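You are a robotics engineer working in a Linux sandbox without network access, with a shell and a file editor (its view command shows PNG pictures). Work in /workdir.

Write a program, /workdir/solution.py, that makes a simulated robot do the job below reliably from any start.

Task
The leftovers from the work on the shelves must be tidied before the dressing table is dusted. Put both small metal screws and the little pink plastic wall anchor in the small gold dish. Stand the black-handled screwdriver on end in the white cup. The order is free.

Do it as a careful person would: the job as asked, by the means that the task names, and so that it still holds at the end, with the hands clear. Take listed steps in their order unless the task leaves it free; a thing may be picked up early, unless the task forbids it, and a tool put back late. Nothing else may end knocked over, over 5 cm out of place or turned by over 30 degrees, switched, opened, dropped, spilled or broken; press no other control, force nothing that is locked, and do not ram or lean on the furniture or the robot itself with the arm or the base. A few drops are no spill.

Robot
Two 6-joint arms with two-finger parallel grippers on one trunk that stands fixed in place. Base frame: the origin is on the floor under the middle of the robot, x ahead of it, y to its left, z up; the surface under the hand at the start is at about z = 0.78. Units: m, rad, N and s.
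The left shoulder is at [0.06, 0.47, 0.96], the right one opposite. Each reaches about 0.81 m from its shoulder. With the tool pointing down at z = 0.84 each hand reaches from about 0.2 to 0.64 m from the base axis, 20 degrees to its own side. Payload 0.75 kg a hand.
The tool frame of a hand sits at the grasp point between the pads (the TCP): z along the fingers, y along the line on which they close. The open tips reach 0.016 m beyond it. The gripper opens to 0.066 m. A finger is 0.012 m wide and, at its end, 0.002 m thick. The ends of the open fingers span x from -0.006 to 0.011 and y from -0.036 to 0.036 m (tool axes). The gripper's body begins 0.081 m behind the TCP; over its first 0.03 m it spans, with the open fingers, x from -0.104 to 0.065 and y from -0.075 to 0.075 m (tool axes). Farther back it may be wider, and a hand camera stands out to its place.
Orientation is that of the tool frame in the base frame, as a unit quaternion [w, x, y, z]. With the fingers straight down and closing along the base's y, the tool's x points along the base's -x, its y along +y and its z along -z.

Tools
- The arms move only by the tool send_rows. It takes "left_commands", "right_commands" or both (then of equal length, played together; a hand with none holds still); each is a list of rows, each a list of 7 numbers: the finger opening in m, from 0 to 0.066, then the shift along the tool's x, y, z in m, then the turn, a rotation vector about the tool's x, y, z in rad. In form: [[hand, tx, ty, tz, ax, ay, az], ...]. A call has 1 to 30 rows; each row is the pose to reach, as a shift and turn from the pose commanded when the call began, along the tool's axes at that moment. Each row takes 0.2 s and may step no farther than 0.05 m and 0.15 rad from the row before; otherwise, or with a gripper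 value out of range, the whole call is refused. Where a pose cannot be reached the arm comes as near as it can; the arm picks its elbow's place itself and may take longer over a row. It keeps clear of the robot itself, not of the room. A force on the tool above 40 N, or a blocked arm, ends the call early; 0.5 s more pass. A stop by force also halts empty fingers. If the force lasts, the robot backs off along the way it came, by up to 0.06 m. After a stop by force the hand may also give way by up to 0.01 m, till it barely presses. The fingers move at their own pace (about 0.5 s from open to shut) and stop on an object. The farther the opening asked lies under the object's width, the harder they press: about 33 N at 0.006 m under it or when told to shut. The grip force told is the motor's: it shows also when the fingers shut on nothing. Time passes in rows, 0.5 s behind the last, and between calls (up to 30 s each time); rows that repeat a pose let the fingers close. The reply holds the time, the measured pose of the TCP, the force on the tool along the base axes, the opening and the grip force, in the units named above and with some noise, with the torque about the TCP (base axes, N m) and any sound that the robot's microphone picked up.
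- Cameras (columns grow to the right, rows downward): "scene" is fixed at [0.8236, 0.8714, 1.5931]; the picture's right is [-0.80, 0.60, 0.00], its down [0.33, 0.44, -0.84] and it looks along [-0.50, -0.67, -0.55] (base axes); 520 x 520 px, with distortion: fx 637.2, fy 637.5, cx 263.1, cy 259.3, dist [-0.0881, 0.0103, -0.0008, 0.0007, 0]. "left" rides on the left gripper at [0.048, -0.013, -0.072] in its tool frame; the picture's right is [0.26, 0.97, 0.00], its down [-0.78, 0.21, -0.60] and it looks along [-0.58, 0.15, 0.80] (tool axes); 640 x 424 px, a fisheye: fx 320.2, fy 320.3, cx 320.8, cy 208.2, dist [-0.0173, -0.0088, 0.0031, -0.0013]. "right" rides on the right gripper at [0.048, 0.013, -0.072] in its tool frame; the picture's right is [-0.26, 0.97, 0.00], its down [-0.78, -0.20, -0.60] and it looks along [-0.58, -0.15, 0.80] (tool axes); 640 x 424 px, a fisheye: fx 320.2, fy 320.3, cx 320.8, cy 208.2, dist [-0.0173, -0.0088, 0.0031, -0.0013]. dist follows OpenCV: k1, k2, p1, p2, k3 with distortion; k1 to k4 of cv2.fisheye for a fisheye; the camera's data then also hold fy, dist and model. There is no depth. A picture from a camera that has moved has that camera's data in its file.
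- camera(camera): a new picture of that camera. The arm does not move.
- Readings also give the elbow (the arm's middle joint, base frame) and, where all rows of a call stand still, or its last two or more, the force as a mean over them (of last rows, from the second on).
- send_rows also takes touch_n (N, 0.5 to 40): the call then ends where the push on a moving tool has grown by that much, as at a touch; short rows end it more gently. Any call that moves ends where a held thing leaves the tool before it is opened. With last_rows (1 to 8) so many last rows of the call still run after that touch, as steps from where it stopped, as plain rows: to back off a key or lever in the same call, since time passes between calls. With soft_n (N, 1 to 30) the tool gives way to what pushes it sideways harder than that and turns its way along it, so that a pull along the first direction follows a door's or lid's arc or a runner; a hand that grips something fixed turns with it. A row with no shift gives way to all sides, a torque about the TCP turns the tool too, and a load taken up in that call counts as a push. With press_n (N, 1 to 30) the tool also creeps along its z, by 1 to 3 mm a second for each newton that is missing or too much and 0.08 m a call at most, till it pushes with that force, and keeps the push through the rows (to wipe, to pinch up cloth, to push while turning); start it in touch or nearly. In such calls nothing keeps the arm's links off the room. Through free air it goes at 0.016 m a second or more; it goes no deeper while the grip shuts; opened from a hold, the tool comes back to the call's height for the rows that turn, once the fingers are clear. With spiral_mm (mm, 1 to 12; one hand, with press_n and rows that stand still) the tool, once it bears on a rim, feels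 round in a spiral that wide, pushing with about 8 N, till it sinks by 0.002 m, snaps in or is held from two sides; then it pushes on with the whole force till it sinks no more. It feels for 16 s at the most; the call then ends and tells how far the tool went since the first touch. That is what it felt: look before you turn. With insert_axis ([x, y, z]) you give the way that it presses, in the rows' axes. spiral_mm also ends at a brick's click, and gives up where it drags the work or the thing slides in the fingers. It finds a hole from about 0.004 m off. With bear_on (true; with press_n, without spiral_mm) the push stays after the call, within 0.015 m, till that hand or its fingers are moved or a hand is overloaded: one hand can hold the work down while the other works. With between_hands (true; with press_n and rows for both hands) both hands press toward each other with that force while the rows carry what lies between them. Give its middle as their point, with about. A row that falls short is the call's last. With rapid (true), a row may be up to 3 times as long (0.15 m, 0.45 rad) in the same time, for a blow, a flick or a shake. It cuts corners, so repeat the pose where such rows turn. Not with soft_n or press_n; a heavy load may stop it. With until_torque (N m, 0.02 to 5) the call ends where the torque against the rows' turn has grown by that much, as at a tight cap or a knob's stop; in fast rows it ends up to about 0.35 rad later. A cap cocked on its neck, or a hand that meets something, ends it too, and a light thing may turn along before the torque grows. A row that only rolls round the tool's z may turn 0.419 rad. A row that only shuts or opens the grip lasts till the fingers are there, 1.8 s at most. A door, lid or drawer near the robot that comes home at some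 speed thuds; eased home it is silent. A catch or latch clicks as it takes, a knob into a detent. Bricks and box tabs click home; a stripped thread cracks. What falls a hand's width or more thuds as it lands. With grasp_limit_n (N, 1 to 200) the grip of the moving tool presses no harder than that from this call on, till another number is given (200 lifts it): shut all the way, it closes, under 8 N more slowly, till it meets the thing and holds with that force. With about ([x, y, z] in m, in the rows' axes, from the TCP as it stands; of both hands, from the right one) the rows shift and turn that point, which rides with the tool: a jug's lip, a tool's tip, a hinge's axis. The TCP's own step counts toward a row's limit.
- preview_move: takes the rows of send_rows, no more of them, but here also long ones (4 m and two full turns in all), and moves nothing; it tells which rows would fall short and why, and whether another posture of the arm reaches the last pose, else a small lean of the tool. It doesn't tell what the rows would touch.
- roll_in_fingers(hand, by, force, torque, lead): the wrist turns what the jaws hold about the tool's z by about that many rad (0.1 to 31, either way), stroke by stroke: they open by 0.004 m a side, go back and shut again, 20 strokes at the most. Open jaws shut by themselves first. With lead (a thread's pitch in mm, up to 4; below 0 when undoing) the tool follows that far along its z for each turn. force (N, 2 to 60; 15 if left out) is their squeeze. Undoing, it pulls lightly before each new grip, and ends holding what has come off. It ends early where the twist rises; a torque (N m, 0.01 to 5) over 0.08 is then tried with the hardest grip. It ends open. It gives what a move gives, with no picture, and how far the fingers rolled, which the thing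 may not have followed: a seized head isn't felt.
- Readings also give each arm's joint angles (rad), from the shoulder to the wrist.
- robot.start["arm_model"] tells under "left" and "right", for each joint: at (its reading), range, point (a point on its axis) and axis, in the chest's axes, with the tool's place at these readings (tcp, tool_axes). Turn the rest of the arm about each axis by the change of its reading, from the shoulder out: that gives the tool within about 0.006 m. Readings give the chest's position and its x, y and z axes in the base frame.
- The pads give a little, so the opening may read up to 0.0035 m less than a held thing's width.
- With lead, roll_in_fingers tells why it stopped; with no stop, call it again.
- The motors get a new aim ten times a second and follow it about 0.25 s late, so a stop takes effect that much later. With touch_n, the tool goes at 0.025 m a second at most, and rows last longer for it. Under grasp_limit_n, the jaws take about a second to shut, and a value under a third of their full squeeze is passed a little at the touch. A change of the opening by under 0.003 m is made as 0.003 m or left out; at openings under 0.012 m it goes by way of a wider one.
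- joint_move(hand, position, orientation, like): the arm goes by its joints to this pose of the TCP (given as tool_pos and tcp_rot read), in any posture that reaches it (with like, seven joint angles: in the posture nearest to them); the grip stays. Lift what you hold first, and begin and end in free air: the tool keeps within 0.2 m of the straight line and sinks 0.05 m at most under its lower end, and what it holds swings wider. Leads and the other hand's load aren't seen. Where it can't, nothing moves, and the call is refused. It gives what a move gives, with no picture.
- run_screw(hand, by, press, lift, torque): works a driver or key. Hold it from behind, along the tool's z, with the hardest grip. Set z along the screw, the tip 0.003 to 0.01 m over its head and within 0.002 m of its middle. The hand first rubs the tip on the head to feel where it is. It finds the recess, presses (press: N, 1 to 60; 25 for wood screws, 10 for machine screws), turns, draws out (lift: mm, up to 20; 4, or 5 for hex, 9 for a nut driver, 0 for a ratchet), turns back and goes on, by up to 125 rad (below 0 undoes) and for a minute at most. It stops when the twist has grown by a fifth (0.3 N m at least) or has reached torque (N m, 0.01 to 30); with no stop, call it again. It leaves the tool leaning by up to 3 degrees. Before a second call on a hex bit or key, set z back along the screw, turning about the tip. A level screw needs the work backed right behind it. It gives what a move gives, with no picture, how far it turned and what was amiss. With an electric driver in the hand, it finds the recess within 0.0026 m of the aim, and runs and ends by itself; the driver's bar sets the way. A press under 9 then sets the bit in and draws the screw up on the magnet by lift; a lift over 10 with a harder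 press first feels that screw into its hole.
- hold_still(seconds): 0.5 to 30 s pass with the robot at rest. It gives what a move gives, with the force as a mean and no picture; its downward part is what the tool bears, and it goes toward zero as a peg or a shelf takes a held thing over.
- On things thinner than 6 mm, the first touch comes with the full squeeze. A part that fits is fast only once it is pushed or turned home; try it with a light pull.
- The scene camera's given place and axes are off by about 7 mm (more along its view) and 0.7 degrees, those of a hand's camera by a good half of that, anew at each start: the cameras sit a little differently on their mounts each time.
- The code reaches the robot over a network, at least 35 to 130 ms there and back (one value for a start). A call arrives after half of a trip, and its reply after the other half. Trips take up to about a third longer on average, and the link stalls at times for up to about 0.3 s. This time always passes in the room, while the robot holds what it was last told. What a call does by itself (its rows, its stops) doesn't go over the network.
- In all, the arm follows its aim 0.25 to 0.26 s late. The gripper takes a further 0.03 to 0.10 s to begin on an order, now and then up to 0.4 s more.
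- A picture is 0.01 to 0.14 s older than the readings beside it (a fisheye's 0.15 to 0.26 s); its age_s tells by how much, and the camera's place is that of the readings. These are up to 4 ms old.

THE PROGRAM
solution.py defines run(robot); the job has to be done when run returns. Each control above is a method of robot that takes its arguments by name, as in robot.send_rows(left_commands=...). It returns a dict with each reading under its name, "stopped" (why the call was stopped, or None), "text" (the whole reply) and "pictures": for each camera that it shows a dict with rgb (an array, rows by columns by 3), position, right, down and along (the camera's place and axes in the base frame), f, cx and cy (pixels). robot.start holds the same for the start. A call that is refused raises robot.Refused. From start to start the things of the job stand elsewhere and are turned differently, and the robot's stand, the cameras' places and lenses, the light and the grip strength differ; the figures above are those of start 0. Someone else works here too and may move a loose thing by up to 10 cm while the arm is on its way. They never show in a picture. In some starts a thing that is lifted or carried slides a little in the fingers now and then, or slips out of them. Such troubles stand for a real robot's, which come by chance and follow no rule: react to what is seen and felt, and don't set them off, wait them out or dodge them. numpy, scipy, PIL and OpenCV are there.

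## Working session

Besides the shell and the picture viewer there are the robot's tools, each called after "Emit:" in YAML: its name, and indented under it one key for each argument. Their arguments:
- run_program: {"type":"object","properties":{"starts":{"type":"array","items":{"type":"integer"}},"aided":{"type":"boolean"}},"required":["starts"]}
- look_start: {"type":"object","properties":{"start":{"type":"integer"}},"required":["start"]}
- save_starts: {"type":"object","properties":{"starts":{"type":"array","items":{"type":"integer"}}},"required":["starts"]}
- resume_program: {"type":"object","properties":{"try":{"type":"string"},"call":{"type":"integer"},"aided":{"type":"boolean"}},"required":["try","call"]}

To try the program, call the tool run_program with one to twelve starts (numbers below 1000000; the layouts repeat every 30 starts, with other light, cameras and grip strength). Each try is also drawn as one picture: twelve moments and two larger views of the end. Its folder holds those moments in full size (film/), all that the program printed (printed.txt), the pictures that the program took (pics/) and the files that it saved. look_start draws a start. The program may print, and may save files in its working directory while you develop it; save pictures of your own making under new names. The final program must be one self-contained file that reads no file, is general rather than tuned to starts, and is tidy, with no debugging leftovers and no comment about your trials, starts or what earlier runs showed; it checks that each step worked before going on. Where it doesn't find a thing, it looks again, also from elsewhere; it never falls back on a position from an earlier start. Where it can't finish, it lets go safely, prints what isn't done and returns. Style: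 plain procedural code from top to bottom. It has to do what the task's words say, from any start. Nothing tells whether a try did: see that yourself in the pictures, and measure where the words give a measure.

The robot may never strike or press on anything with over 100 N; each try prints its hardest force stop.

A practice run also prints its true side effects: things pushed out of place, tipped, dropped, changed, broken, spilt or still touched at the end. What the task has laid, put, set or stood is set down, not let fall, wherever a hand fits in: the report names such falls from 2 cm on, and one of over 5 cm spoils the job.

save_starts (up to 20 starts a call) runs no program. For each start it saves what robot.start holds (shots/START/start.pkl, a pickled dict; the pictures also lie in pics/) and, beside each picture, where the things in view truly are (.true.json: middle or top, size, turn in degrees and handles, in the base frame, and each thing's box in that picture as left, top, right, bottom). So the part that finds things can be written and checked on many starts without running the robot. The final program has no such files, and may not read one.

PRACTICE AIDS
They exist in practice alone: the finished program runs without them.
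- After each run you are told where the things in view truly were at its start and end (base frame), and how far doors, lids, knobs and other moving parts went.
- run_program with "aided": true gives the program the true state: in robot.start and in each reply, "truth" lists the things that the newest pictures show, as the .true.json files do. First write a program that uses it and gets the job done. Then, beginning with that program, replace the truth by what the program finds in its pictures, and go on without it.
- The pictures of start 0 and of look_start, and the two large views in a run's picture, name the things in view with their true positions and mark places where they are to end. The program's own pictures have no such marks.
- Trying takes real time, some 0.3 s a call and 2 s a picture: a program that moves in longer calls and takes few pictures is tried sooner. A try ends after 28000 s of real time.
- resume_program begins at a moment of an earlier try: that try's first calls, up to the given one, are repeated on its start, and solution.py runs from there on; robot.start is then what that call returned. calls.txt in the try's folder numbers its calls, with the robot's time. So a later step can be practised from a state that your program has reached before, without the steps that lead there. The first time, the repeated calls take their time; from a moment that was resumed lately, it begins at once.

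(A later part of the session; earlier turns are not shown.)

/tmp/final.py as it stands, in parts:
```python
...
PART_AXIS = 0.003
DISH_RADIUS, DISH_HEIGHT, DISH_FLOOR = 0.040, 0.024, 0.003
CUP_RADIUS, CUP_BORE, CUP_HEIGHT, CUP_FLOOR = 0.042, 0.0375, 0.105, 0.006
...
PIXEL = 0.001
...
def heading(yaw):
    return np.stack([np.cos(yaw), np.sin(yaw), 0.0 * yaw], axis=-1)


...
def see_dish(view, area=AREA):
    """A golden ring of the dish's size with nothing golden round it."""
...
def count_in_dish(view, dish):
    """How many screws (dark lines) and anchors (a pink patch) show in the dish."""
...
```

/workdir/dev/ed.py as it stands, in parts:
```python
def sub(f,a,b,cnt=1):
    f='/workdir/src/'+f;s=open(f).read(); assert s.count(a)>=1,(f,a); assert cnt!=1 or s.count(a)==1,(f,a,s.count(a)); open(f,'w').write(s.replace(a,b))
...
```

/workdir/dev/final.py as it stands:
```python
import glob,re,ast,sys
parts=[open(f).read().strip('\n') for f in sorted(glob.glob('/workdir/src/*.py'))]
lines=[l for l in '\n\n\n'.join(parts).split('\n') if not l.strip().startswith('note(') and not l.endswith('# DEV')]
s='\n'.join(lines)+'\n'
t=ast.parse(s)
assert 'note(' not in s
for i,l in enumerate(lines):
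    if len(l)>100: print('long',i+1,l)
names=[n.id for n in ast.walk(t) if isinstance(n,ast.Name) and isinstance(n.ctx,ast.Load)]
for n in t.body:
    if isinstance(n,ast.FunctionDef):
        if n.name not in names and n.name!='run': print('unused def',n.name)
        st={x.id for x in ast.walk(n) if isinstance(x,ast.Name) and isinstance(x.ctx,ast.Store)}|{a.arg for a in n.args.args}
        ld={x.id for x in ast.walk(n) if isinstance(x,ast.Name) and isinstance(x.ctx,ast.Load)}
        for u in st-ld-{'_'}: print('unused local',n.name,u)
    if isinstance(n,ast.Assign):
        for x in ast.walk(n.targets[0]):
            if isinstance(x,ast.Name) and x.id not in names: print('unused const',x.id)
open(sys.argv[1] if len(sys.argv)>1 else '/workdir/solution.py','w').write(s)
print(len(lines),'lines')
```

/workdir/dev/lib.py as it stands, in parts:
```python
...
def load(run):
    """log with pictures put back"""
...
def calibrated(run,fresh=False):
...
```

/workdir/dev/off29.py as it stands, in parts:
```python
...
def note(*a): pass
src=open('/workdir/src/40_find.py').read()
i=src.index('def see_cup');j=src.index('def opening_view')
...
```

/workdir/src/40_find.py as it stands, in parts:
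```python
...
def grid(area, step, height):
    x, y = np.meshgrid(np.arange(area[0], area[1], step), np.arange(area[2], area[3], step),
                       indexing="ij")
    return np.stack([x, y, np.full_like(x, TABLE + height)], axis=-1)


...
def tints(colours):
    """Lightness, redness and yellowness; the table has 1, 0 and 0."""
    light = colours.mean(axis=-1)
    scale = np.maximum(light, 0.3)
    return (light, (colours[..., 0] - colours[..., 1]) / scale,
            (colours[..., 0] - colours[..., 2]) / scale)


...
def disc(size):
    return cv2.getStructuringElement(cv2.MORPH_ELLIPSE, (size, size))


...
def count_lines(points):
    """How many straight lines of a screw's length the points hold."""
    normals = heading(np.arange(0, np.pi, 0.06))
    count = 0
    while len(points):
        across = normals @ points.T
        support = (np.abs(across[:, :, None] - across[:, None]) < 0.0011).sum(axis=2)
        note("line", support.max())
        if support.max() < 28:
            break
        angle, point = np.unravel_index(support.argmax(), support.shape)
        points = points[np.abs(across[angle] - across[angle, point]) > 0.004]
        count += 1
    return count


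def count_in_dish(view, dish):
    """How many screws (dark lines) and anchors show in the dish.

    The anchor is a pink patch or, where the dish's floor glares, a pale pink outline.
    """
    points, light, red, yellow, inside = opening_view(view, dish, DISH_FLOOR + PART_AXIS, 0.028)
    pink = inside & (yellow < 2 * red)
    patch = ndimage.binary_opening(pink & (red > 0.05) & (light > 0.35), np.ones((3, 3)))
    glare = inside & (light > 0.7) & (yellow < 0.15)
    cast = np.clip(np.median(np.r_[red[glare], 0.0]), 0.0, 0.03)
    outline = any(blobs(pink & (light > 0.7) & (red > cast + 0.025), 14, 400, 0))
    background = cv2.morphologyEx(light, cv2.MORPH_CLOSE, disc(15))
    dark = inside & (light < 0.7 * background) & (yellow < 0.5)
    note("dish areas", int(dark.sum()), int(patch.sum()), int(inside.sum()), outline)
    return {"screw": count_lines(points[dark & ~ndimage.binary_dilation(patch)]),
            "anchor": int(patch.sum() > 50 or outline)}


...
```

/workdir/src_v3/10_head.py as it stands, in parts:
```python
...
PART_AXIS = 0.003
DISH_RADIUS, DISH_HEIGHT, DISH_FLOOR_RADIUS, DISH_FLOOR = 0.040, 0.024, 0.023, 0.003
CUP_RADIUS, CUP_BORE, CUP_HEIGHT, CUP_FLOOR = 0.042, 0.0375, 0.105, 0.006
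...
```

View /workdir/view/g143.png

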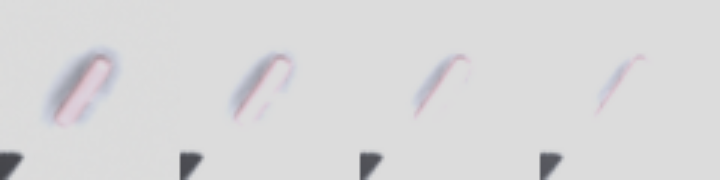

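```bash
cd /workdir && cat > /tmp/chk.py <<'EOF'
exec(open('/workdir/dev/lib.py').read())
def note(*a): pass
for run in ('025_start143','023_start129','025_start144'):
    w,V,L=calibrated(run)
    calls=[int(l.split()[0]) for l in open(f'/workdir/runs/{run}/notes.txt') if 'dish areas' in l]
    print(run,[tuple(count_in_dish(v,see_dish(v)[0]).values()) for v in V if v['call'] in calls])
EOF
python /tmp/chk.py; cp -r src src_v4; python dev/final.py; python -m py_compile solution.py; rm -rf __pycache__; grep -n -i -E "note|DEV|pickle|open\(|trial|debug|time\." solution.py; grep -n "#" solution.py | grep -v -- "-----" | cut -c1-150
```

```text
025_start143 [(1, 0), (3, 0), (3, 1), (3, 1), (3, 1), (2, 1), (3, 1), (3, 1), (3, 1), (3, 1)]
023_start129 [(1, 0), (2, 0), (2, 1)]
025_start144 [(1, 0), (1, 1), (2, 1)]
1722 lines
423:def develop(world, view):
438:    return develop(world, take_picture(world, hand))
473:        mask = cv2.erode(develop(world, view)["usable"].astype(np.uint8), np.ones((11, 11)))
535:        develop(world, view)
863:        develop(world, view)
1396:    """Pictures of the whole table by one hand after the other, turned differently each time."""
1420:        take_stock(world, views + [develop(world, view) for view in survey(world)])
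1710:            take_stock(world, [develop(world, view) for view in survey(world)])
19:# The robot.
21:PLAY = np.array([0.002, 0.017, 0.0065, 0.002, 0.0025, 0.002])  # how far each joint trails
22:STRETCHED = 0.85  # the elbow's angle below which the arm is hard to place
23:STIFFNESS = 2500.0  # N/m
25:TIP = np.array([0.0025, 0.0, 0.016])  # middle of the fingers' ends, in the tool frame
29:# Poses of the left hand as x, y, z and yaw, pitch, roll in degrees; the right hand mirrors them.
36:# The things.
44:DRIVER_AHEAD = 0.132  # from the middle of the handle to the tip
47:                 "screw": (-1.0, 0.031), "anchor": (-1.0, 0.031)}  # what the map may show there
48:KEEP_OFF = {"dish": -0.005, "cup": 0.002, "driver": 0.01}  # what is seen nearer is part of these
50:# Grasps to choose from: the opening; skews, pitches and rolls in degrees; places along the thing.
51:# The later sets of each are for tight spots.
59:ROOMY, NARROW, TIGHT = 0.006, 0.002, -0.002  # room round a grasp, by the cautious map
61:# Sliding the dish or the cup aside: the opening, the way before the touch and the most in all.
64:# The part of the table that is searched and mapped: x from, x to, y from, y to.
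66:EDGE_STRIP = 0.27  # up to this x, what is not table in a picture is taken for its front edge
69:MARGIN = 0.02  # room kept while travelling
70:LOW, HIGH = 0.05, 0.14  # travelling heights: with a small part, and clear of the cup's top
71:DOUBT = 0.1  # how far a dish or cup may be from its place while it is not seen there
1482:        if abs(axes[2, 1]) > 0.2:  # the lower finger of a tilted hand rises as it shuts
1686:            # It has likely rolled under the dish's rim.
```

Emit:
run_program:
  starts: [200,202,203,204,205,207,208,209,210,212,213,214]
  aided: false

```text
start 200: the program ran to its end; ended at 313 s after 232 calls; force stops 0; side effects: none; picture: runs/026_start200/film.png
truly, at the start (base frame, m): wood screw middle [0.391, 0.167, 0.784], turned -67.0 degrees; gilt dish middle [0.46, 0.297, 0.792], turned -41.0 degrees; wood screw middle [0.488, 0.194, 0.784], turned -23.0 degrees; wall anchor middle [0.289, 0.141, 0.783], turned 2.0 degrees; screwdriver middle [0.283, -0.047, 0.79], turned -168.0 degrees; brush cup middle [0.261, -0.26, 0.833], turned 151.0 degrees; polish cap middle [0.53, -0.03, 0.821], turned 90.0 degrees; lipstick cap middle [0.54, 0.13, 0.83], turned 90.0 degrees; nail polish middle [0.53, -0.03, 0.805], turned 90.0 degrees; lipstick middle [0.54, 0.13, 0.814], turned 90.0 degrees; makeup brush middle [0.59, -0.12, 0.796], turned -180.0 degrees; lipstick cap middle [0.59, 0.05, 0.83], turned 90.0 degrees; polish cap middle [0.62, -0.05, 0.821], turned 110.0 degrees; makeup brush middle [0.59, -0.18, 0.796], turned 176.0 degrees; lipstick middle [0.59, 0.05, 0.814], turned 90.0 degrees; nail polish middle [0.62, -0.05, 0.805], turned 110.0 degrees
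truly, at the end (base frame, m): wood screw middle [0.464, 0.306, 0.788], turned -24.0 degrees; gilt dish middle [0.46, 0.296, 0.792], turned -41.0 degrees; wood screw middle [0.461, 0.285, 0.788], turned 1.0 degrees; wall anchor middle [0.46, 0.296, 0.787], turned -8.0 degrees; screwdriver middle [0.265, -0.27, 0.862], turned 100.0 degrees; brush cup middle [0.261, -0.26, 0.833], turned 151.0 degrees
truly, parts that move: middle table drawer slides from 0 (shut) to 330 (open) mm: 0 at the start, 0 to 0 on the way, 0 at the end; soap pump slides from 0 (shut) to 13 (open) mm: -0 at the start, -0 to -0 on the way, -0 at the end; powder compact lid turns from 0 (shut) to 115 (open) degrees: -0 at the start, -0 to -0 on the way, -0 at the end

start 202: the program ran to its end; ended at 311 s after 232 calls; force stops 0; side effects: none; picture: runs/026_start202/film.png
truly, at the start (base frame, m): wood screw middle [0.365, 0.12, 0.784], turned 6.0 degrees; gilt dish middle [0.379, 0.323, 0.792], turned -71.0 degrees; wood screw middle [0.408, 0.159, 0.784], turned -62.0 degrees; wall anchor middle [0.277, -0.027, 0.783], turned 12.0 degrees; screwdriver middle [0.465, -0.092, 0.79], turned -89.0 degrees; brush cup middle [0.323, -0.12, 0.833], turned 145.0 degrees; polish cap middle [0.53, 0.02, 0.821], turned 90.0 degrees; lipstick cap middle [0.54, 0.18, 0.83], turned 90.0 degrees; nail polish middle [0.53, 0.02, 0.805], turned 90.0 degrees; lipstick middle [0.54, 0.18, 0.814], turned 90.0 degrees; makeup brush middle [0.59, -0.07, 0.796], turned -180.0 degrees; makeup brush middle [0.59, -0.13, 0.796], turned 176.0 degrees; lipstick cap middle [0.59, 0.1, 0.83], turned 90.0 degrees; polish cap middle [0.62, 0.0, 0.821], turned 110.0 degrees; lipstick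 middle [0.59, 0.1, 0.814], turned 90.0 degrees; middle table drawer middle [0.419, -0.001, 0.671], slid to 0.0 (shut 0.0, open 0.33)
truly, at the end (base frame, m): wood screw middle [0.37, 0.32, 0.788], turned 109.0 degrees; gilt dish middle [0.379, 0.323, 0.792], turned -71.0 degrees; wood screw middle [0.39, 0.328, 0.788], turned -58.0 degrees; wall anchor middle [0.379, 0.321, 0.787], turned 101.0 degrees; screwdriver middle [0.322, -0.109, 0.862], turned -81.0 degrees; brush cup middle [0.323, -0.12, 0.833], turned 145.0 degrees
truly, parts that move: middle table drawer slides from 0 (shut) to 330 (open) mm: 0 at the start, 0 to 0 on the way, 0 at the end; soap pump slides from 0 (shut) to 13 (open) mm: -0 at the start, -0 to -0 on the way, -0 at the end

start 203: the program ran to its end; ended at 351 s after 263 calls; force stops 1, the hardest at 40 N; side effects: none; picture: runs/026_start203/film.png
truly, at the start (base frame, m): wood screw middle [0.319, 0.113, 0.784], turned 70.0 degrees; gilt dish middle [0.352, 0.234, 0.792], turned -36.0 degrees; wood screw middle [0.466, 0.102, 0.784], turned -145.0 degrees; wall anchor middle [0.32, -0.055, 0.783], turned 145.0 degrees; screwdriver middle [0.436, -0.008, 0.79], turned -53.0 degrees; brush cup middle [0.352, -0.199, 0.833], turned -41.0 degrees; polish cap middle [0.53, -0.03, 0.821], turned 90.0 degrees; lipstick cap middle [0.54, 0.13, 0.83], turned 90.0 degrees; nail polish middle [0.53, -0.03, 0.805], turned 90.0 degrees; lipstick middle [0.54, 0.13, 0.814], turned 90.0 degrees; makeup brush middle [0.59, -0.12, 0.796], turned -180.0 degrees; makeup brush middle [0.59, -0.18, 0.796], turned 176.0 degrees; lipstick cap middle [0.59, 0.05, 0.83], turned 90.0 degrees; polish cap middle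 [0.62, -0.05, 0.821], turned 110.0 degrees; lipstick middle [0.59, 0.05, 0.814], turned 90.0 degrees; middle table drawer middle [0.419, -0.051, 0.671], slid to 0.0 (shut 0.0, open 0.33)
truly, at the end (base frame, m): wood screw middle [0.341, 0.242, 0.788], turned 57.0 degrees; gilt dish middle [0.352, 0.234, 0.792], turned -36.0 degrees; wood screw middle [0.359, 0.226, 0.788], turned -134.0 degrees; wall anchor middle [0.35, 0.236, 0.787], turned -139.0 degrees; screwdriver middle [0.35, -0.189, 0.861], turned -79.0 degrees; brush cup middle [0.352, -0.199, 0.833], turned -41.0 degrees
truly, parts that move: middle table drawer slides from 0 (shut) to 330 (open) mm: 0 at the start, 0 to 0 on the way, 0 at the end; glass cleaner trigger turns from 0 (shut) to 20 (open) degrees: -0 at the start, -0 to -0 on the way, -0 at the end; soap pump slides from 0 (shut) to 13 (open) mm: -0 at the start, -0 to -0 on the way, -0 at the end

start 204: the program ran to its end; ended at 297 s after 222 calls; force stops 0; side effects: none; picture: runs/026_start204/film.png
truly, at the start (base frame, m): wood screw middle [0.297, 0.171, 0.784], turned -128.0 degrees; gilt dish middle [0.271, 0.279, 0.792], turned -134.0 degrees; wood screw middle [0.496, 0.256, 0.784], turned -74.0 degrees; wall anchor middle [0.373, -0.065, 0.783], turned -96.0 degrees; screwdriver middle [0.366, 0.058, 0.79], turned 53.0 degrees; brush cup middle [0.455, -0.239, 0.833], turned -157.0 degrees; lipstick cap middle [0.54, 0.18, 0.83], turned 90.0 degrees; lipstick middle [0.54, 0.18, 0.814], turned 90.0 degrees; polish cap middle [0.53, 0.02, 0.821], turned 90.0 degrees; lipstick cap middle [0.59, 0.1, 0.83], turned 90.0 degrees; nail polish middle [0.53, 0.02, 0.805], turned 90.0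 degrees; lipstick middle [0.59, 0.1, 0.814], turned 90.0 degrees; lipstick cap middle [0.65, 0.21, 0.83], turned 90.0 degrees; makeup brush middle [0.59, -0.07, 0.796], turned -180.0 degrees; lipstick middle [0.65, 0.21, 0.814], turned 90.0 degrees; makeup brush middle [0.59, -0.13, 0.796], turned 176.0 degrees
truly, at the end (base frame, m): wood screw middle [0.268, 0.289, 0.788], turned 23.0 degrees; gilt dish middle [0.271, 0.279, 0.792], turned -134.0 degrees; wood screw middle [0.279, 0.273, 0.788], turned -119.0 degrees; wall anchor middle [0.27, 0.279, 0.787], turned -137.0 degrees; screwdriver middle [0.449, -0.23, 0.861], turned -55.0 degrees; brush cup middle [0.455, -0.239, 0.833], turned -157.0 degrees; bead bracelet middle [0.283, 0.853, 0.99], turned 90.0 degrees
truly, parts that move: middle table drawer slides from 0 (shut) to 330 (open) mm: 0 at the start, 0 to 0 on the way, 0 at the end; soap pump slides from 0 (shut) to 13 (open) mm: -0 at the start, -0 to -0 on the way, -0 at the end

start 205: the program ran to its end; ended at 381 s after 273 calls; force stops 0; side effects: none; picture: runs/026_start205/film.png
truly, at the start (base frame, m): wood screw middle [0.515, 0.115, 0.784], turned -60.0 degrees; gilt dish middle [0.444, 0.25, 0.792], turned 37.0 degrees; wood screw middle [0.57, 0.001, 0.784], turned -171.0 degrees; wall anchor middle [0.491, -0.072, 0.783], turned 164.0 degrees; screwdriver middle [0.41, -0.211, 0.79], turned -92.0 degrees; brush cup middle [0.314, -0.196, 0.833], turned 127.0 degrees; bead bracelet middle [0.332, 0.753, 0.99], turned 90.0 degrees; bead bracelet middle [0.332, 0.767, 0.99], turned 90.0 degrees; bead bracelet middle [0.363, 0.878, 0.928], turned 90.0 degrees; bead bracelet middle [0.363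, 0.889, 0.928], turned 90.0 degrees; acrylic bracelet stand middle [0.374, 0.815, 0.9], turned 90.0 degrees; bead bracelet middle [0.411, 0.862, 0.852], turned 90.0 degrees; bead bracelet middle [0.411, 0.872, 0.852], turned 90.0 degrees; bead bracelet middle [0.411, 0.883, 0.852], turned 90.0 degrees; bead bracelet middle [0.411, 0.893, 0.852], turned 90.0 degrees; polish cap middle [0.58, -0.08, 0.821], turned 90.0 degrees
truly, at the end (base frame, m): wood screw middle [0.434, 0.255, 0.788], turned -120.0 degrees; gilt dish middle [0.444, 0.25, 0.792], turned 37.0 degrees; wood screw middle [0.449, 0.241, 0.788], turned -139.0 degrees; wall anchor middle [0.444, 0.249, 0.787], turned -131.0 degrees; screwdriver middle [0.314, -0.206, 0.861], turned 91.0 degrees; brush cup middle [0.314, -0.196, 0.833], turned 127.0 degrees
truly, parts that move: middle table drawer slides from 0 (shut) to 330 (open) mm: 0 at the start, 0 to 0 on the way, 0 at the end; glass cleaner trigger turns from 0 (shut) to 20 (open) degrees: -0 at the start, -0 to -0 on the way, -0 at the end; left table drawer slides from 0 (shut) to 330 (open) mm: 0 at the start, 0 to 0 on the way, 0 at the end; powder compact lid turns from 0 (shut) to 115 (open) degrees: -0 at the start, -0 to -0 on the way, -0 at the end

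start 207: the program ran to its end; ended at 299 s after 226 calls; force stops 0; side effects: none; picture: runs/026_start207/film.png
truly, at the start (base frame, m): wood screw middle [0.445, 0.082, 0.784], turned 10.0 degrees; gilt dish middle [0.285, 0.14, 0.792], turned 1.0 degrees; wood screw middle [0.475, 0.042, 0.784], turned 19.0 degrees; wall anchor middle [0.279, 0.067, 0.783], turned 12.0 degrees; screwdriver middle [0.397, -0.037, 0.79], turned 15.0 degrees; brush cup middle [0.434, -0.17, 0.833], turned -117.0 degrees; lipstick cap middle [0.54, 0.13, 0.83], turned 90.0 degrees; lipstick middle [0.54, 0.13, 0.814], turned 90.0 degrees; polish cap middle [0.53, -0.03, 0.821], turned 90.0 degrees; lipstick cap middle [0.59, 0.05, 0.83], turned 90.0 degrees; nail polish middle [0.53, -0.03, 0.805], turned 90.0 degrees; lipstick middle [0.59, 0.05, 0.814], turned 90.0 degrees; makeup brush middle [0.59, -0.12, 0.796], turned -180.0 degrees; makeup brush middle [0.59, -0.18, 0.796], turned 176.0 degrees; lipstick cap middle [0.65, 0.16, 0.83], turned 90.0 degrees; lipstick middle [0.65, 0.16, 0.814], turned 90.0 degrees
truly, at the end (base frame, m): wood screw middle [0.292, 0.131, 0.788], turned 28.0 degrees; gilt dish middle [0.285, 0.141, 0.792], turned 2.0 degrees; wood screw middle [0.284, 0.155, 0.788], turned -174.0 degrees; wall anchor middle [0.287, 0.143, 0.787], turned 16.0 degrees; screwdriver middle [0.42, -0.215, 0.861], turned -75.0 degrees; brush cup middle [0.422, -0.226, 0.833], turned -118.0 degrees; bead bracelet middle [0.282, 0.803, 0.99], turned 90.0 degrees; bead bracelet middle [0.282, 0.817, 0.99], turned 90.0 degrees
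truly, parts that move: middle table drawer slides from 0 (shut) to 330 (open) mm: 0 at the start, 0 to 0 on the way, 0 at the end; soap pump slides from 0 (shut) to 13 (open) mm: -0 at the start, -0 to -0 on the way, -0 at the end

start 208: the program ran to its end; ended at 306 s after 219 calls; force stops 0; side effects: none; picture: runs/026_start208/film.png
truly, at the start (base frame, m): wood screw middle [0.339, 0.153, 0.784], turned 149.0 degrees; gilt dish middle [0.343, 0.278, 0.792], turned -176.0 degrees; wood screw middle [0.518, 0.171, 0.784], turned 25.0 degrees; wall anchor middle [0.392, -0.043, 0.783], turned -10.0 degrees; screwdriver middle [0.493, -0.055, 0.79], turned -79.0 degrees; brush cup middle [0.435, -0.228, 0.833], turned 64.0 degrees; lipstick cap middle [0.59, 0.13, 0.83], turned 90.0 degrees; lipstick middle [0.59, 0.13, 0.814], turned 90.0 degrees; polish cap middle [0.58, -0.03, 0.821], turned 90.0 degrees; nail polish middle [0.58, -0.03, 0.805], turned 90.0 degrees; lipstick cap middle [0.64, 0.05, 0.83], turned 90.0 degrees; lipstick cap middle [0.7, 0.16, 0.83], turned 90.0 degrees; lipstick middle [0.64, 0.05, 0.814], turned 90.0 degrees; makeup brush middle [0.64, -0.12, 0.796], turned -180.0 degrees; makeup brush middle [0.64, -0.18, 0.796], turned 176.0 degrees; microfiber cloth middle [0.675, 0.34, 0.791], its own corners [[0.743, 0.231, 0.783], [0.763, 0.464, 0.784], [0.583, 0.451, 0.783], [0.604, 0.213, 0.785]], 69% lying open
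truly, at the end (base frame, m): wood screw middle [0.341, 0.287, 0.788], turned -154.0 degrees; gilt dish middle [0.343, 0.278, 0.792], turned -176.0 degrees; wood screw middle [0.351, 0.27, 0.788], turned 31.0 degrees; wall anchor middle [0.344, 0.28, 0.787], turned 31.0 degrees; screwdriver middle [0.432, -0.218, 0.861], turned -78.0 degrees; brush cup middle [0.435, -0.228, 0.833], turned 64.0 degrees
truly, parts that move: middle table drawer slides from 0 (shut) to 330 (open) mm: 0 at the start, 0 to 0 on the way, 0 at the end; left table drawer slides from 0 (shut) to 330 (open) mm: 0 at the start, 0 to 0 on the way, 0 at the end; powder compact lid turns from 0 (shut) to 115 (open) degrees: -0 at the start, -0 to -0 on the way, -0 at the end

start 209: the program ran to its end; ended at 316 s after 237 calls; force stops 0; side effects: none; picture: runs/026_start209/film.png
truly, at the start (base frame, m): wood screw middle [0.371, 0.004, 0.784], turned 52.0 degrees; gilt dish middle [0.359, 0.301, 0.792], turned 130.0 degrees; wood screw middle [0.507, 0.069, 0.784], turned -95.0 degrees; wall anchor middle [0.406, 0.048, 0.783], turned -3.0 degrees; screwdriver middle [0.463, -0.053, 0.79], turned 80.0 degrees; brush cup middle [0.375, -0.271, 0.833], turned -112.0 degrees; lipstick cap middle [0.59, 0.13, 0.83], turned 90.0 degrees; polish cap middle [0.58, -0.03, 0.821], turned 90.0 degrees; lipstick middle [0.59, 0.13, 0.814], turned 90.0 degrees; nail polish middle [0.58, -0.03, 0.805], turned 90.0 degrees; makeup brush middle [0.64, -0.12, 0.796], turned -180.0 degrees; lipstick cap middle [0.64, 0.05, 0.83], turned 90.0 degrees; makeup brush middle [0.64, -0.18, 0.796], turned 176.0 degrees
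truly, at the end (base frame, m): wood screw middle [0.358, 0.299, 0.785], turned 30.0 degrees; gilt dish middle [0.358, 0.301, 0.792], turned 131.0 degrees; wood screw middle [0.362, 0.293, 0.787], turned -152.0 degrees; wall anchor middle [0.354, 0.313, 0.787], turned 15.0 degrees; screwdriver middle [0.378, -0.281, 0.861], turned 110.0 degrees; brush cup middle [0.375, -0.271, 0.833], turned -112.0 degrees
truly, parts that move: middle table drawer slides from 0 (shut) to 330 (open) mm: 0 at the start, 0 to 0 on the way, 0 at the end; left table drawer slides from 0 (shut) to 330 (open) mm: 0 at the start, 0 to 0 on the way, 0 at the end; soap pump slides from 0 (shut) to 13 (open) mm: -0 at the start, -0 to -0 on the way, -0 at the end

start 210: the program ran to its end; ended at 396 s after 307 calls; force stops 0; side effects: none; picture: runs/026_start210/film.png
truly, at the start (base frame, m): wood screw middle [0.289, 0.293, 0.784], turned 154.0 degrees; gilt dish middle [0.382, 0.289, 0.792], turned -149.0 degrees; wood screw middle [0.432, 0.055, 0.784], turned -138.0 degrees; wall anchor middle [0.33, 0.002, 0.783], turned -33.0 degrees; screwdriver middle [0.278, 0.06, 0.79], turned -179.0 degrees; brush cup middle [0.329, -0.09, 0.833], turned 143.0 degrees; polish cap middle [0.53, 0.02, 0.821], turned 90.0 degrees; nail polish middle [0.53, 0.02, 0.805], turned 90.0 degrees; makeup brush middle [0.59, -0.07, 0.796], turned -180.0 degrees; lipstick cap middle [0.54, 0.18, 0.83], turned 90.0 degrees; makeup brush middle [0.59, -0.13, 0.796], turned 176.0 degrees; lipstick cap middle [0.59, 0.1, 0.83], turned 90.0 degrees; polish cap middle [0.62, 0.0, 0.821], turned 110.0 degrees; lipstick middle [0.54, 0.18, 0.814], turned 90.0 degrees; lipstick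 middle [0.59, 0.1, 0.814], turned 90.0 degrees; nail polish middle [0.62, 0.0, 0.805], turned 110.0 degrees
truly, at the end (base frame, m): wood screw middle [0.38, 0.295, 0.787], turned -151.0 degrees; gilt dish middle [0.382, 0.289, 0.792], turned -149.0 degrees; wood screw middle [0.39, 0.279, 0.788], turned -136.0 degrees; wall anchor middle [0.381, 0.287, 0.787], turned 23.0 degrees; screwdriver middle [0.33, -0.079, 0.862], turned -95.0 degrees; brush cup middle [0.329, -0.09, 0.833], turned 143.0 degrees
truly, parts that move: middle table drawer slides from 0 (shut) to 330 (open) mm: 0 at the start, 0 to 0 on the way, 0 at the end; powder compact lid turns from 0 (shut) to 115 (open) degrees: -0 at the start, -0 to -0 on the way, -0 at the end; soap pump slides from 0 (shut) to 13 (open) mm: -0 at the start, -0 to -0 on the way, -0 at the end

start 212: the program ran to its end; ended at 308 s after 220 calls; force stops 0; side effects: none; picture: runs/026_start212/film.png
truly, at the start (base frame, m): wood screw middle [0.274, 0.059, 0.784], turned -98.0 degrees; gilt dish middle [0.311, 0.261, 0.792], turned 31.0 degrees; wood screw middle [0.486, 0.212, 0.784], turned 23.0 degrees; wall anchor middle [0.413, 0.168, 0.783], turned -138.0 degrees; screwdriver middle [0.409, -0.12, 0.79], turned -56.0 degrees; brush cup middle [0.283, -0.161, 0.833], turned -69.0 degrees; polish cap middle [0.53, 0.02, 0.821], turned 90.0 degrees; nail polish middle [0.53, 0.02, 0.805], turned 90.0 degrees; makeup brush middle [0.59, -0.07, 0.796], turned -180.0 degrees; makeup brush middle [0.59, -0.13, 0.796], turned 176.0 degrees; lipstick cap middle [0.54, 0.18, 0.83], turned 90.0 degrees; polish cap middle [0.62, 0.0, 0.821], turned 110.0 degrees; lipstick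 middle [0.54, 0.18, 0.814], turned 90.0 degrees; lipstick cap middle [0.59, 0.1, 0.83], turned 90.0 degrees; middle table drawer middle [0.419, -0.001, 0.671], slid to 0.0 (shut 0.0, open 0.33); nail polish middle [0.62, 0.0, 0.805], turned 110.0 degrees
truly, at the end (base frame, m): wood screw middle [0.316, 0.251, 0.788], turned -150.0 degrees; gilt dish middle [0.312, 0.26, 0.792], turned 31.0 degrees; wood screw middle [0.304, 0.265, 0.788], turned 61.0 degrees; wall anchor middle [0.314, 0.26, 0.787], turned -140.0 degrees; screwdriver middle [0.288, -0.171, 0.862], turned 99.0 degrees; brush cup middle [0.283, -0.161, 0.833], turned -69.0 degrees; lipstick cap middle [0.54, 0.18, 0.83], turned 90.0 degrees
truly, parts that move: middle table drawer slides from 0 (shut) to 330 (open) mm: 0 at the start, 0 to 0 on the way, 0 at the end; soap pump slides from 0 (shut) to 13 (open) mm: -0 at the start, -0 to -0 on the way, -0 at the end; powder compact lid turns from 0 (shut) to 115 (open) degrees: -0 at the start, -0 to -0 on the way, -0 at the end

start 213: the program ran to its end; ended at 354 s after 269 calls; force stops 0; side effects: none; picture: runs/026_start213/film.png
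truly, at the start (base frame, m): wood screw middle [0.351, 0.067, 0.784], turned 34.0 degrees; gilt dish middle [0.429, 0.263, 0.792], turned -21.0 degrees; wood screw middle [0.515, 0.026, 0.784], turned 95.0 degrees; wall anchor middle [0.339, 0.0, 0.783], turned -37.0 degrees; screwdriver middle [0.448, 0.039, 0.79], turned 90.0 degrees; brush cup middle [0.418, -0.127, 0.833], turned -165.0 degrees; lipstick cap middle [0.59, 0.13, 0.83], turned 90.0 degrees; lipstick middle [0.59, 0.13, 0.814], turned 90.0 degrees; polish cap middle [0.58, -0.03, 0.821], turned 90.0 degrees; lipstick cap middle [0.64, 0.05, 0.83], turned 90.0 degrees; nail polish middle [0.58, -0.03, 0.805], turned 90.0 degrees; lipstick cap middle [0.7, 0.16, 0.83], turned 90.0 degrees; lipstick middle [0.64, 0.05, 0.814], turned 90.0 degrees; makeup brush middle [0.64, -0.12, 0.796], turned -180.0 degrees; microfiber cloth middle [0.675, 0.34, 0.791], its own corners [[0.743, 0.231, 0.783], [0.763, 0.464, 0.784], [0.583, 0.451, 0.783], [0.604, 0.213, 0.785]], 69% lying open; lipstick middle [0.7, 0.16, 0.814], turned 90.0 degrees
truly, at the end (base frame, m): wood screw middle [0.423, 0.267, 0.787], turned 76.0 degrees; gilt dish middle [0.43, 0.264, 0.792], turned -22.0 degrees; wood screw middle [0.441, 0.263, 0.788], turned 79.0 degrees; wall anchor middle [0.431, 0.264, 0.787], turned 73.0 degrees; screwdriver middle [0.42, -0.117, 0.862], turned -89.0 degrees; brush cup middle [0.418, -0.127, 0.833], turned -165.0 degrees
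truly, parts that move: middle table drawer slides from 0 (shut) to 330 (open) mm: 0 at the start, 0 to 0 on the way, 0 at the end; left table drawer slides from 0 (shut) to 330 (open) mm: 0 at the start, 0 to 0 on the way, 0 at the end; soap pump slides from 0 (shut) to 13 (open) mm: -0 at the start, -0 to -0 on the way, -0 at the end

start 214: the program ran to its end; ended at 334 s after 247 calls; force stops 0; side effects: none; picture: runs/026_start214/film.png
truly, at the start (base frame, m): wood screw middle [0.292, 0.061, 0.784], turned 76.0 degrees; gilt dish middle [0.433, 0.255, 0.792], turned -7.0 degrees; wood screw middle [0.426, -0.024, 0.784], turned -121.0 degrees; wall anchor middle [0.359, 0.007, 0.783], turned 44.0 degrees; screwdriver middle [0.413, -0.152, 0.79], turned -80.0 degrees; brush cup middle [0.314, -0.243, 0.833], turned 154.0 degrees; lipstick cap middle [0.54, 0.13, 0.83], turned 90.0 degrees; lipstick middle [0.54, 0.13, 0.814], turned 90.0 degrees; polish cap middle [0.53, -0.03, 0.821], turned 90.0 degrees; makeup brush middle [0.59, -0.18, 0.796], turned 176.0 degrees; makeup brush middle [0.59, -0.12, 0.796], turned -180.0 degrees; nail polish middle [0.53, -0.03, 0.805], turned 90.0 degrees; lipstick cap middle [0.59, 0.05, 0.83], turned 90.0 degrees; lipstick middle [0.59, 0.05, 0.814], turned 90.0 degrees; polish cap middle [0.62, -0.05, 0.821], turned 110.0 degrees; lipstick cap middle [0.65, 0.16, 0.83], turned 90.0 degrees
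truly, at the end (base frame, m): wood screw middle [0.432, 0.256, 0.787], turned 53.0 degrees; gilt dish middle [0.432, 0.255, 0.792], turned -7.0 degrees; wood screw middle [0.439, 0.247, 0.788], turned -131.0 degrees; wall anchor middle [0.422, 0.266, 0.787], turned 36.0 degrees; screwdriver middle [0.313, -0.233, 0.861], turned -95.0 degrees; brush cup middle [0.314, -0.243, 0.833], turned 154.0 degrees
truly, parts that move: middle table drawer slides from 0 (shut) to 330 (open) mm: 0 at the start, 0 to 0 on the way, 0 at the end; glass cleaner trigger turns from 0 (shut) to 20 (open) degrees: -0 at the start, -0 to -0 on the way, -0 at the end; soap pump slides from 0 (shut) to 13 (open) mm: -0 at the start, -0 to -0 on the way, -0 at the end; powder compact lid turns from 0 (shut) to 115 (open) degrees: -0 at the start, -0 to -0 on the way, -0 at the end
```

```bash
cd /workdir && cat runs/026_start*/printed.txt; cat > /tmp/lines.py <<'EOF'
exec(open('/workdir/dev/lib.py').read())
D=pickle.load(open('/workdir/dev/dishset.pkl','rb'))
sup=[]
def note(*a):
    if a[0]=='line': sup.append(int(a[1]))
P=grid((0,0.09,0,0.09),PIXEL,0)[:90,:90]
tiles=[];third=[];allsup=[]
for d in D:
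    light,red,yellow=tints(d['col']);inside=d['seen']&(d['r']<0.028)
    pink=inside&(yellow<2*red)
    patch=ndimage.binary_opening(pink&(red>0.05)&(light>0.35),np.ones((3,3)))
    bg=cv2.morphologyEx(light,cv2.MORPH_CLOSE,disc(15))
    dark=inside&(light<0.7*bg)&(yellow<0.5)&~ndimage.binary_dilation(patch)
    sup.clear();n=count_lines(P[dark]);allsup+=sup[:2];d['sup']=list(sup)
    if len(sup)>2: third.append(sup[2])
    if n>2 or (len(sup)>1 and 20<sup[1]<45) or (sup and 20<sup[0]<45):
        print(d['run'],d['call'],sup)
        tiles.append(np.vstack([np.clip(d['col']*220,0,255).astype(np.uint8),np.dstack([dark*255]*3).astype(np.uint8)]))
print(sorted(third)[-15:]);print(sorted(s for s in allsup if 12<s<60))
cv2.imwrite('/workdir/view/dd.png',cv2.resize(np.hstack(tiles[:12]),None,fx=1.5,fy=1.5)[...,::-1])
EOF
python /tmp/lines.py
```

```text
017_start98 94 [110, 29]
023_start128 193 [113, 110, 33, 5]
025_start143 127 [74, 56, 41, 3]
025_start143 167 [78, 78, 35, 10]
025_start143 170 [85, 77, 50, 6]
025_start143 289 [76, 74, 47, 9]
025_start143 352 [77, 72, 46, 4]
025_start143 355 [78, 75, 43, 5]
025_start143 413 [76, 73, 49, 8]
025_start143 416 [77, 76, 50, 9]
[14, 14, 18, 19, 20, 23, 33, 35, 41, 43, 46, 47, 49, 50, 50]
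[14, 20, 29, 50, 52, 55, 56, 56]
```

View /workdir/view/dd.png

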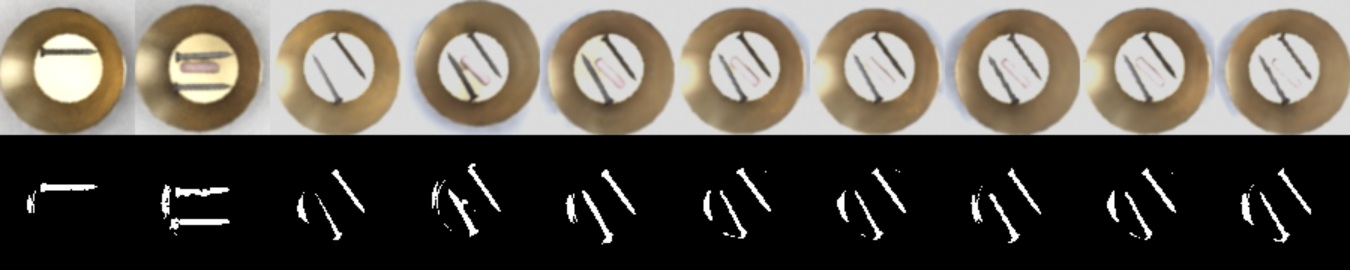

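```bash
cd /workdir && cat > /tmp/lines2.py <<'EOF'
exec(open('/workdir/dev/lib.py').read())
D=pickle.load(open('/workdir/dev/dishset.pkl','rb'))
P=grid((0,0.09,0,0.09),PIXEL,0)[:90,:90]
def sups(points):
    normals=heading(np.arange(0,np.pi,0.06));out=[]
    for _ in range(3):
        if not len(points): out.append(0);continue
        across=normals@points.T
        support=(np.abs(across[:,:,None]-across[:,None])<0.0011).sum(axis=2)
        out.append(int(support.max()))
        a,p=np.unravel_index(support.argmax(),support.shape)
        points=points[np.abs(across[a]-across[a,p])>0.004]
    return out
def go(R,Y):
    S=[]
    for d in D:
        light,red,yellow=tints(d['col']);inside=d['seen']&(d['r']<0.028)
        patch=ndimage.binary_opening(inside&(yellow<2*red)&(red>0.05)&(light>0.35),np.ones((3,3)))
        bg=cv2.morphologyEx(light,cv2.MORPH_CLOSE,disc(15))
        S.append(sups(P[inside&(d['r']<R)&(light<0.7*bg)&(yellow<Y)&~ndimage.binary_dilation(patch)]))
    return np.array(S)
S0=go(0.028,0.5);lab=S0>=45;lab[:,2]=False
for R,Y in((0.028,0.5),(0.024,0.5),(0.022,0.5),(0.021,0.5),(0.028,0.35),(0.023,0.4)):
    S=go(R,Y);print(R,Y,'false',np.sort(S[~lab])[-8:],'true',np.sort(S[lab])[:10])
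EOF
python /tmp/lines2.py
```

```text
0.028 0.5 false [35 41 43 46 47 49 50 50] true [50 52 55 56 56 60 61 63 67 68]
0.024 0.5 false [11 12 13 13 13 22 23 23] true [37 52 55 55 56 59 60 60 63 67]
0.022 0.5 false [ 2  3  3  3  4  9 10 18] true [30 51 52 53 56 58 58 60 63 66]
0.021 0.5 false [2 2 2 2 4 8 9 9] true [35 47 49 49 55 56 57 60 63 63]
0.028 0.35 false [ 4  5  5  6  7  7  7 10] true [25 32 33 33 38 39 40 42 42 44]
0.023 0.4 false [ 3  3  3  4  5  6 10 10] true [37 40 43 43 47 49 53 54 55 56]
```

```bash
cd /workdir && python - <<'EOF'
import sys; sys.path.insert(0,'/workdir/dev')
from ed import *
sub('10_head.py','DISH_RADIUS, DISH_HEIGHT, DISH_FLOOR = 0.040, 0.024, 0.003','DISH_RADIUS, DISH_HEIGHT, DISH_FLOOR_RADIUS, DISH_FLOOR = 0.040, 0.024, 0.023, 0.003')
sub('40_find.py','''    dark = inside & (light < 0.7 * background) & (yellow < 0.5)
''','''    floor = np.linalg.norm((points - dish["place"])[..., :2], axis=-1) < DISH_FLOOR_RADIUS
    dark = inside & floor & (light < 0.7 * background) & (yellow < 0.4)
''')
sub('40_find.py','support.max() < 28','support.max() < 24')
sub('40_find.py','"""How many screws (dark lines) and anchors show in the dish.','"""How many screws (dark lines across its floor) and anchors show in the dish.')
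EOF
python /tmp/chk.py; python dev/final.py; python -m py_compile solution.py; rm -rf __pycache__; rm -rf src_v4; cp -r src src_v4; md5sum solution.py
```

```text
025_start143 [(1, 0), (2, 0), (2, 1), (2, 1), (2, 1), (2, 1), (2, 1), (2, 1), (2, 1), (2, 1)]
023_start129 [(1, 0), (2, 0), (2, 1)]
025_start144 [(1, 0), (1, 1), (2, 1)]
1723 lines
b2260eb4202431b51d1965e91b4493bd  solution.py
```

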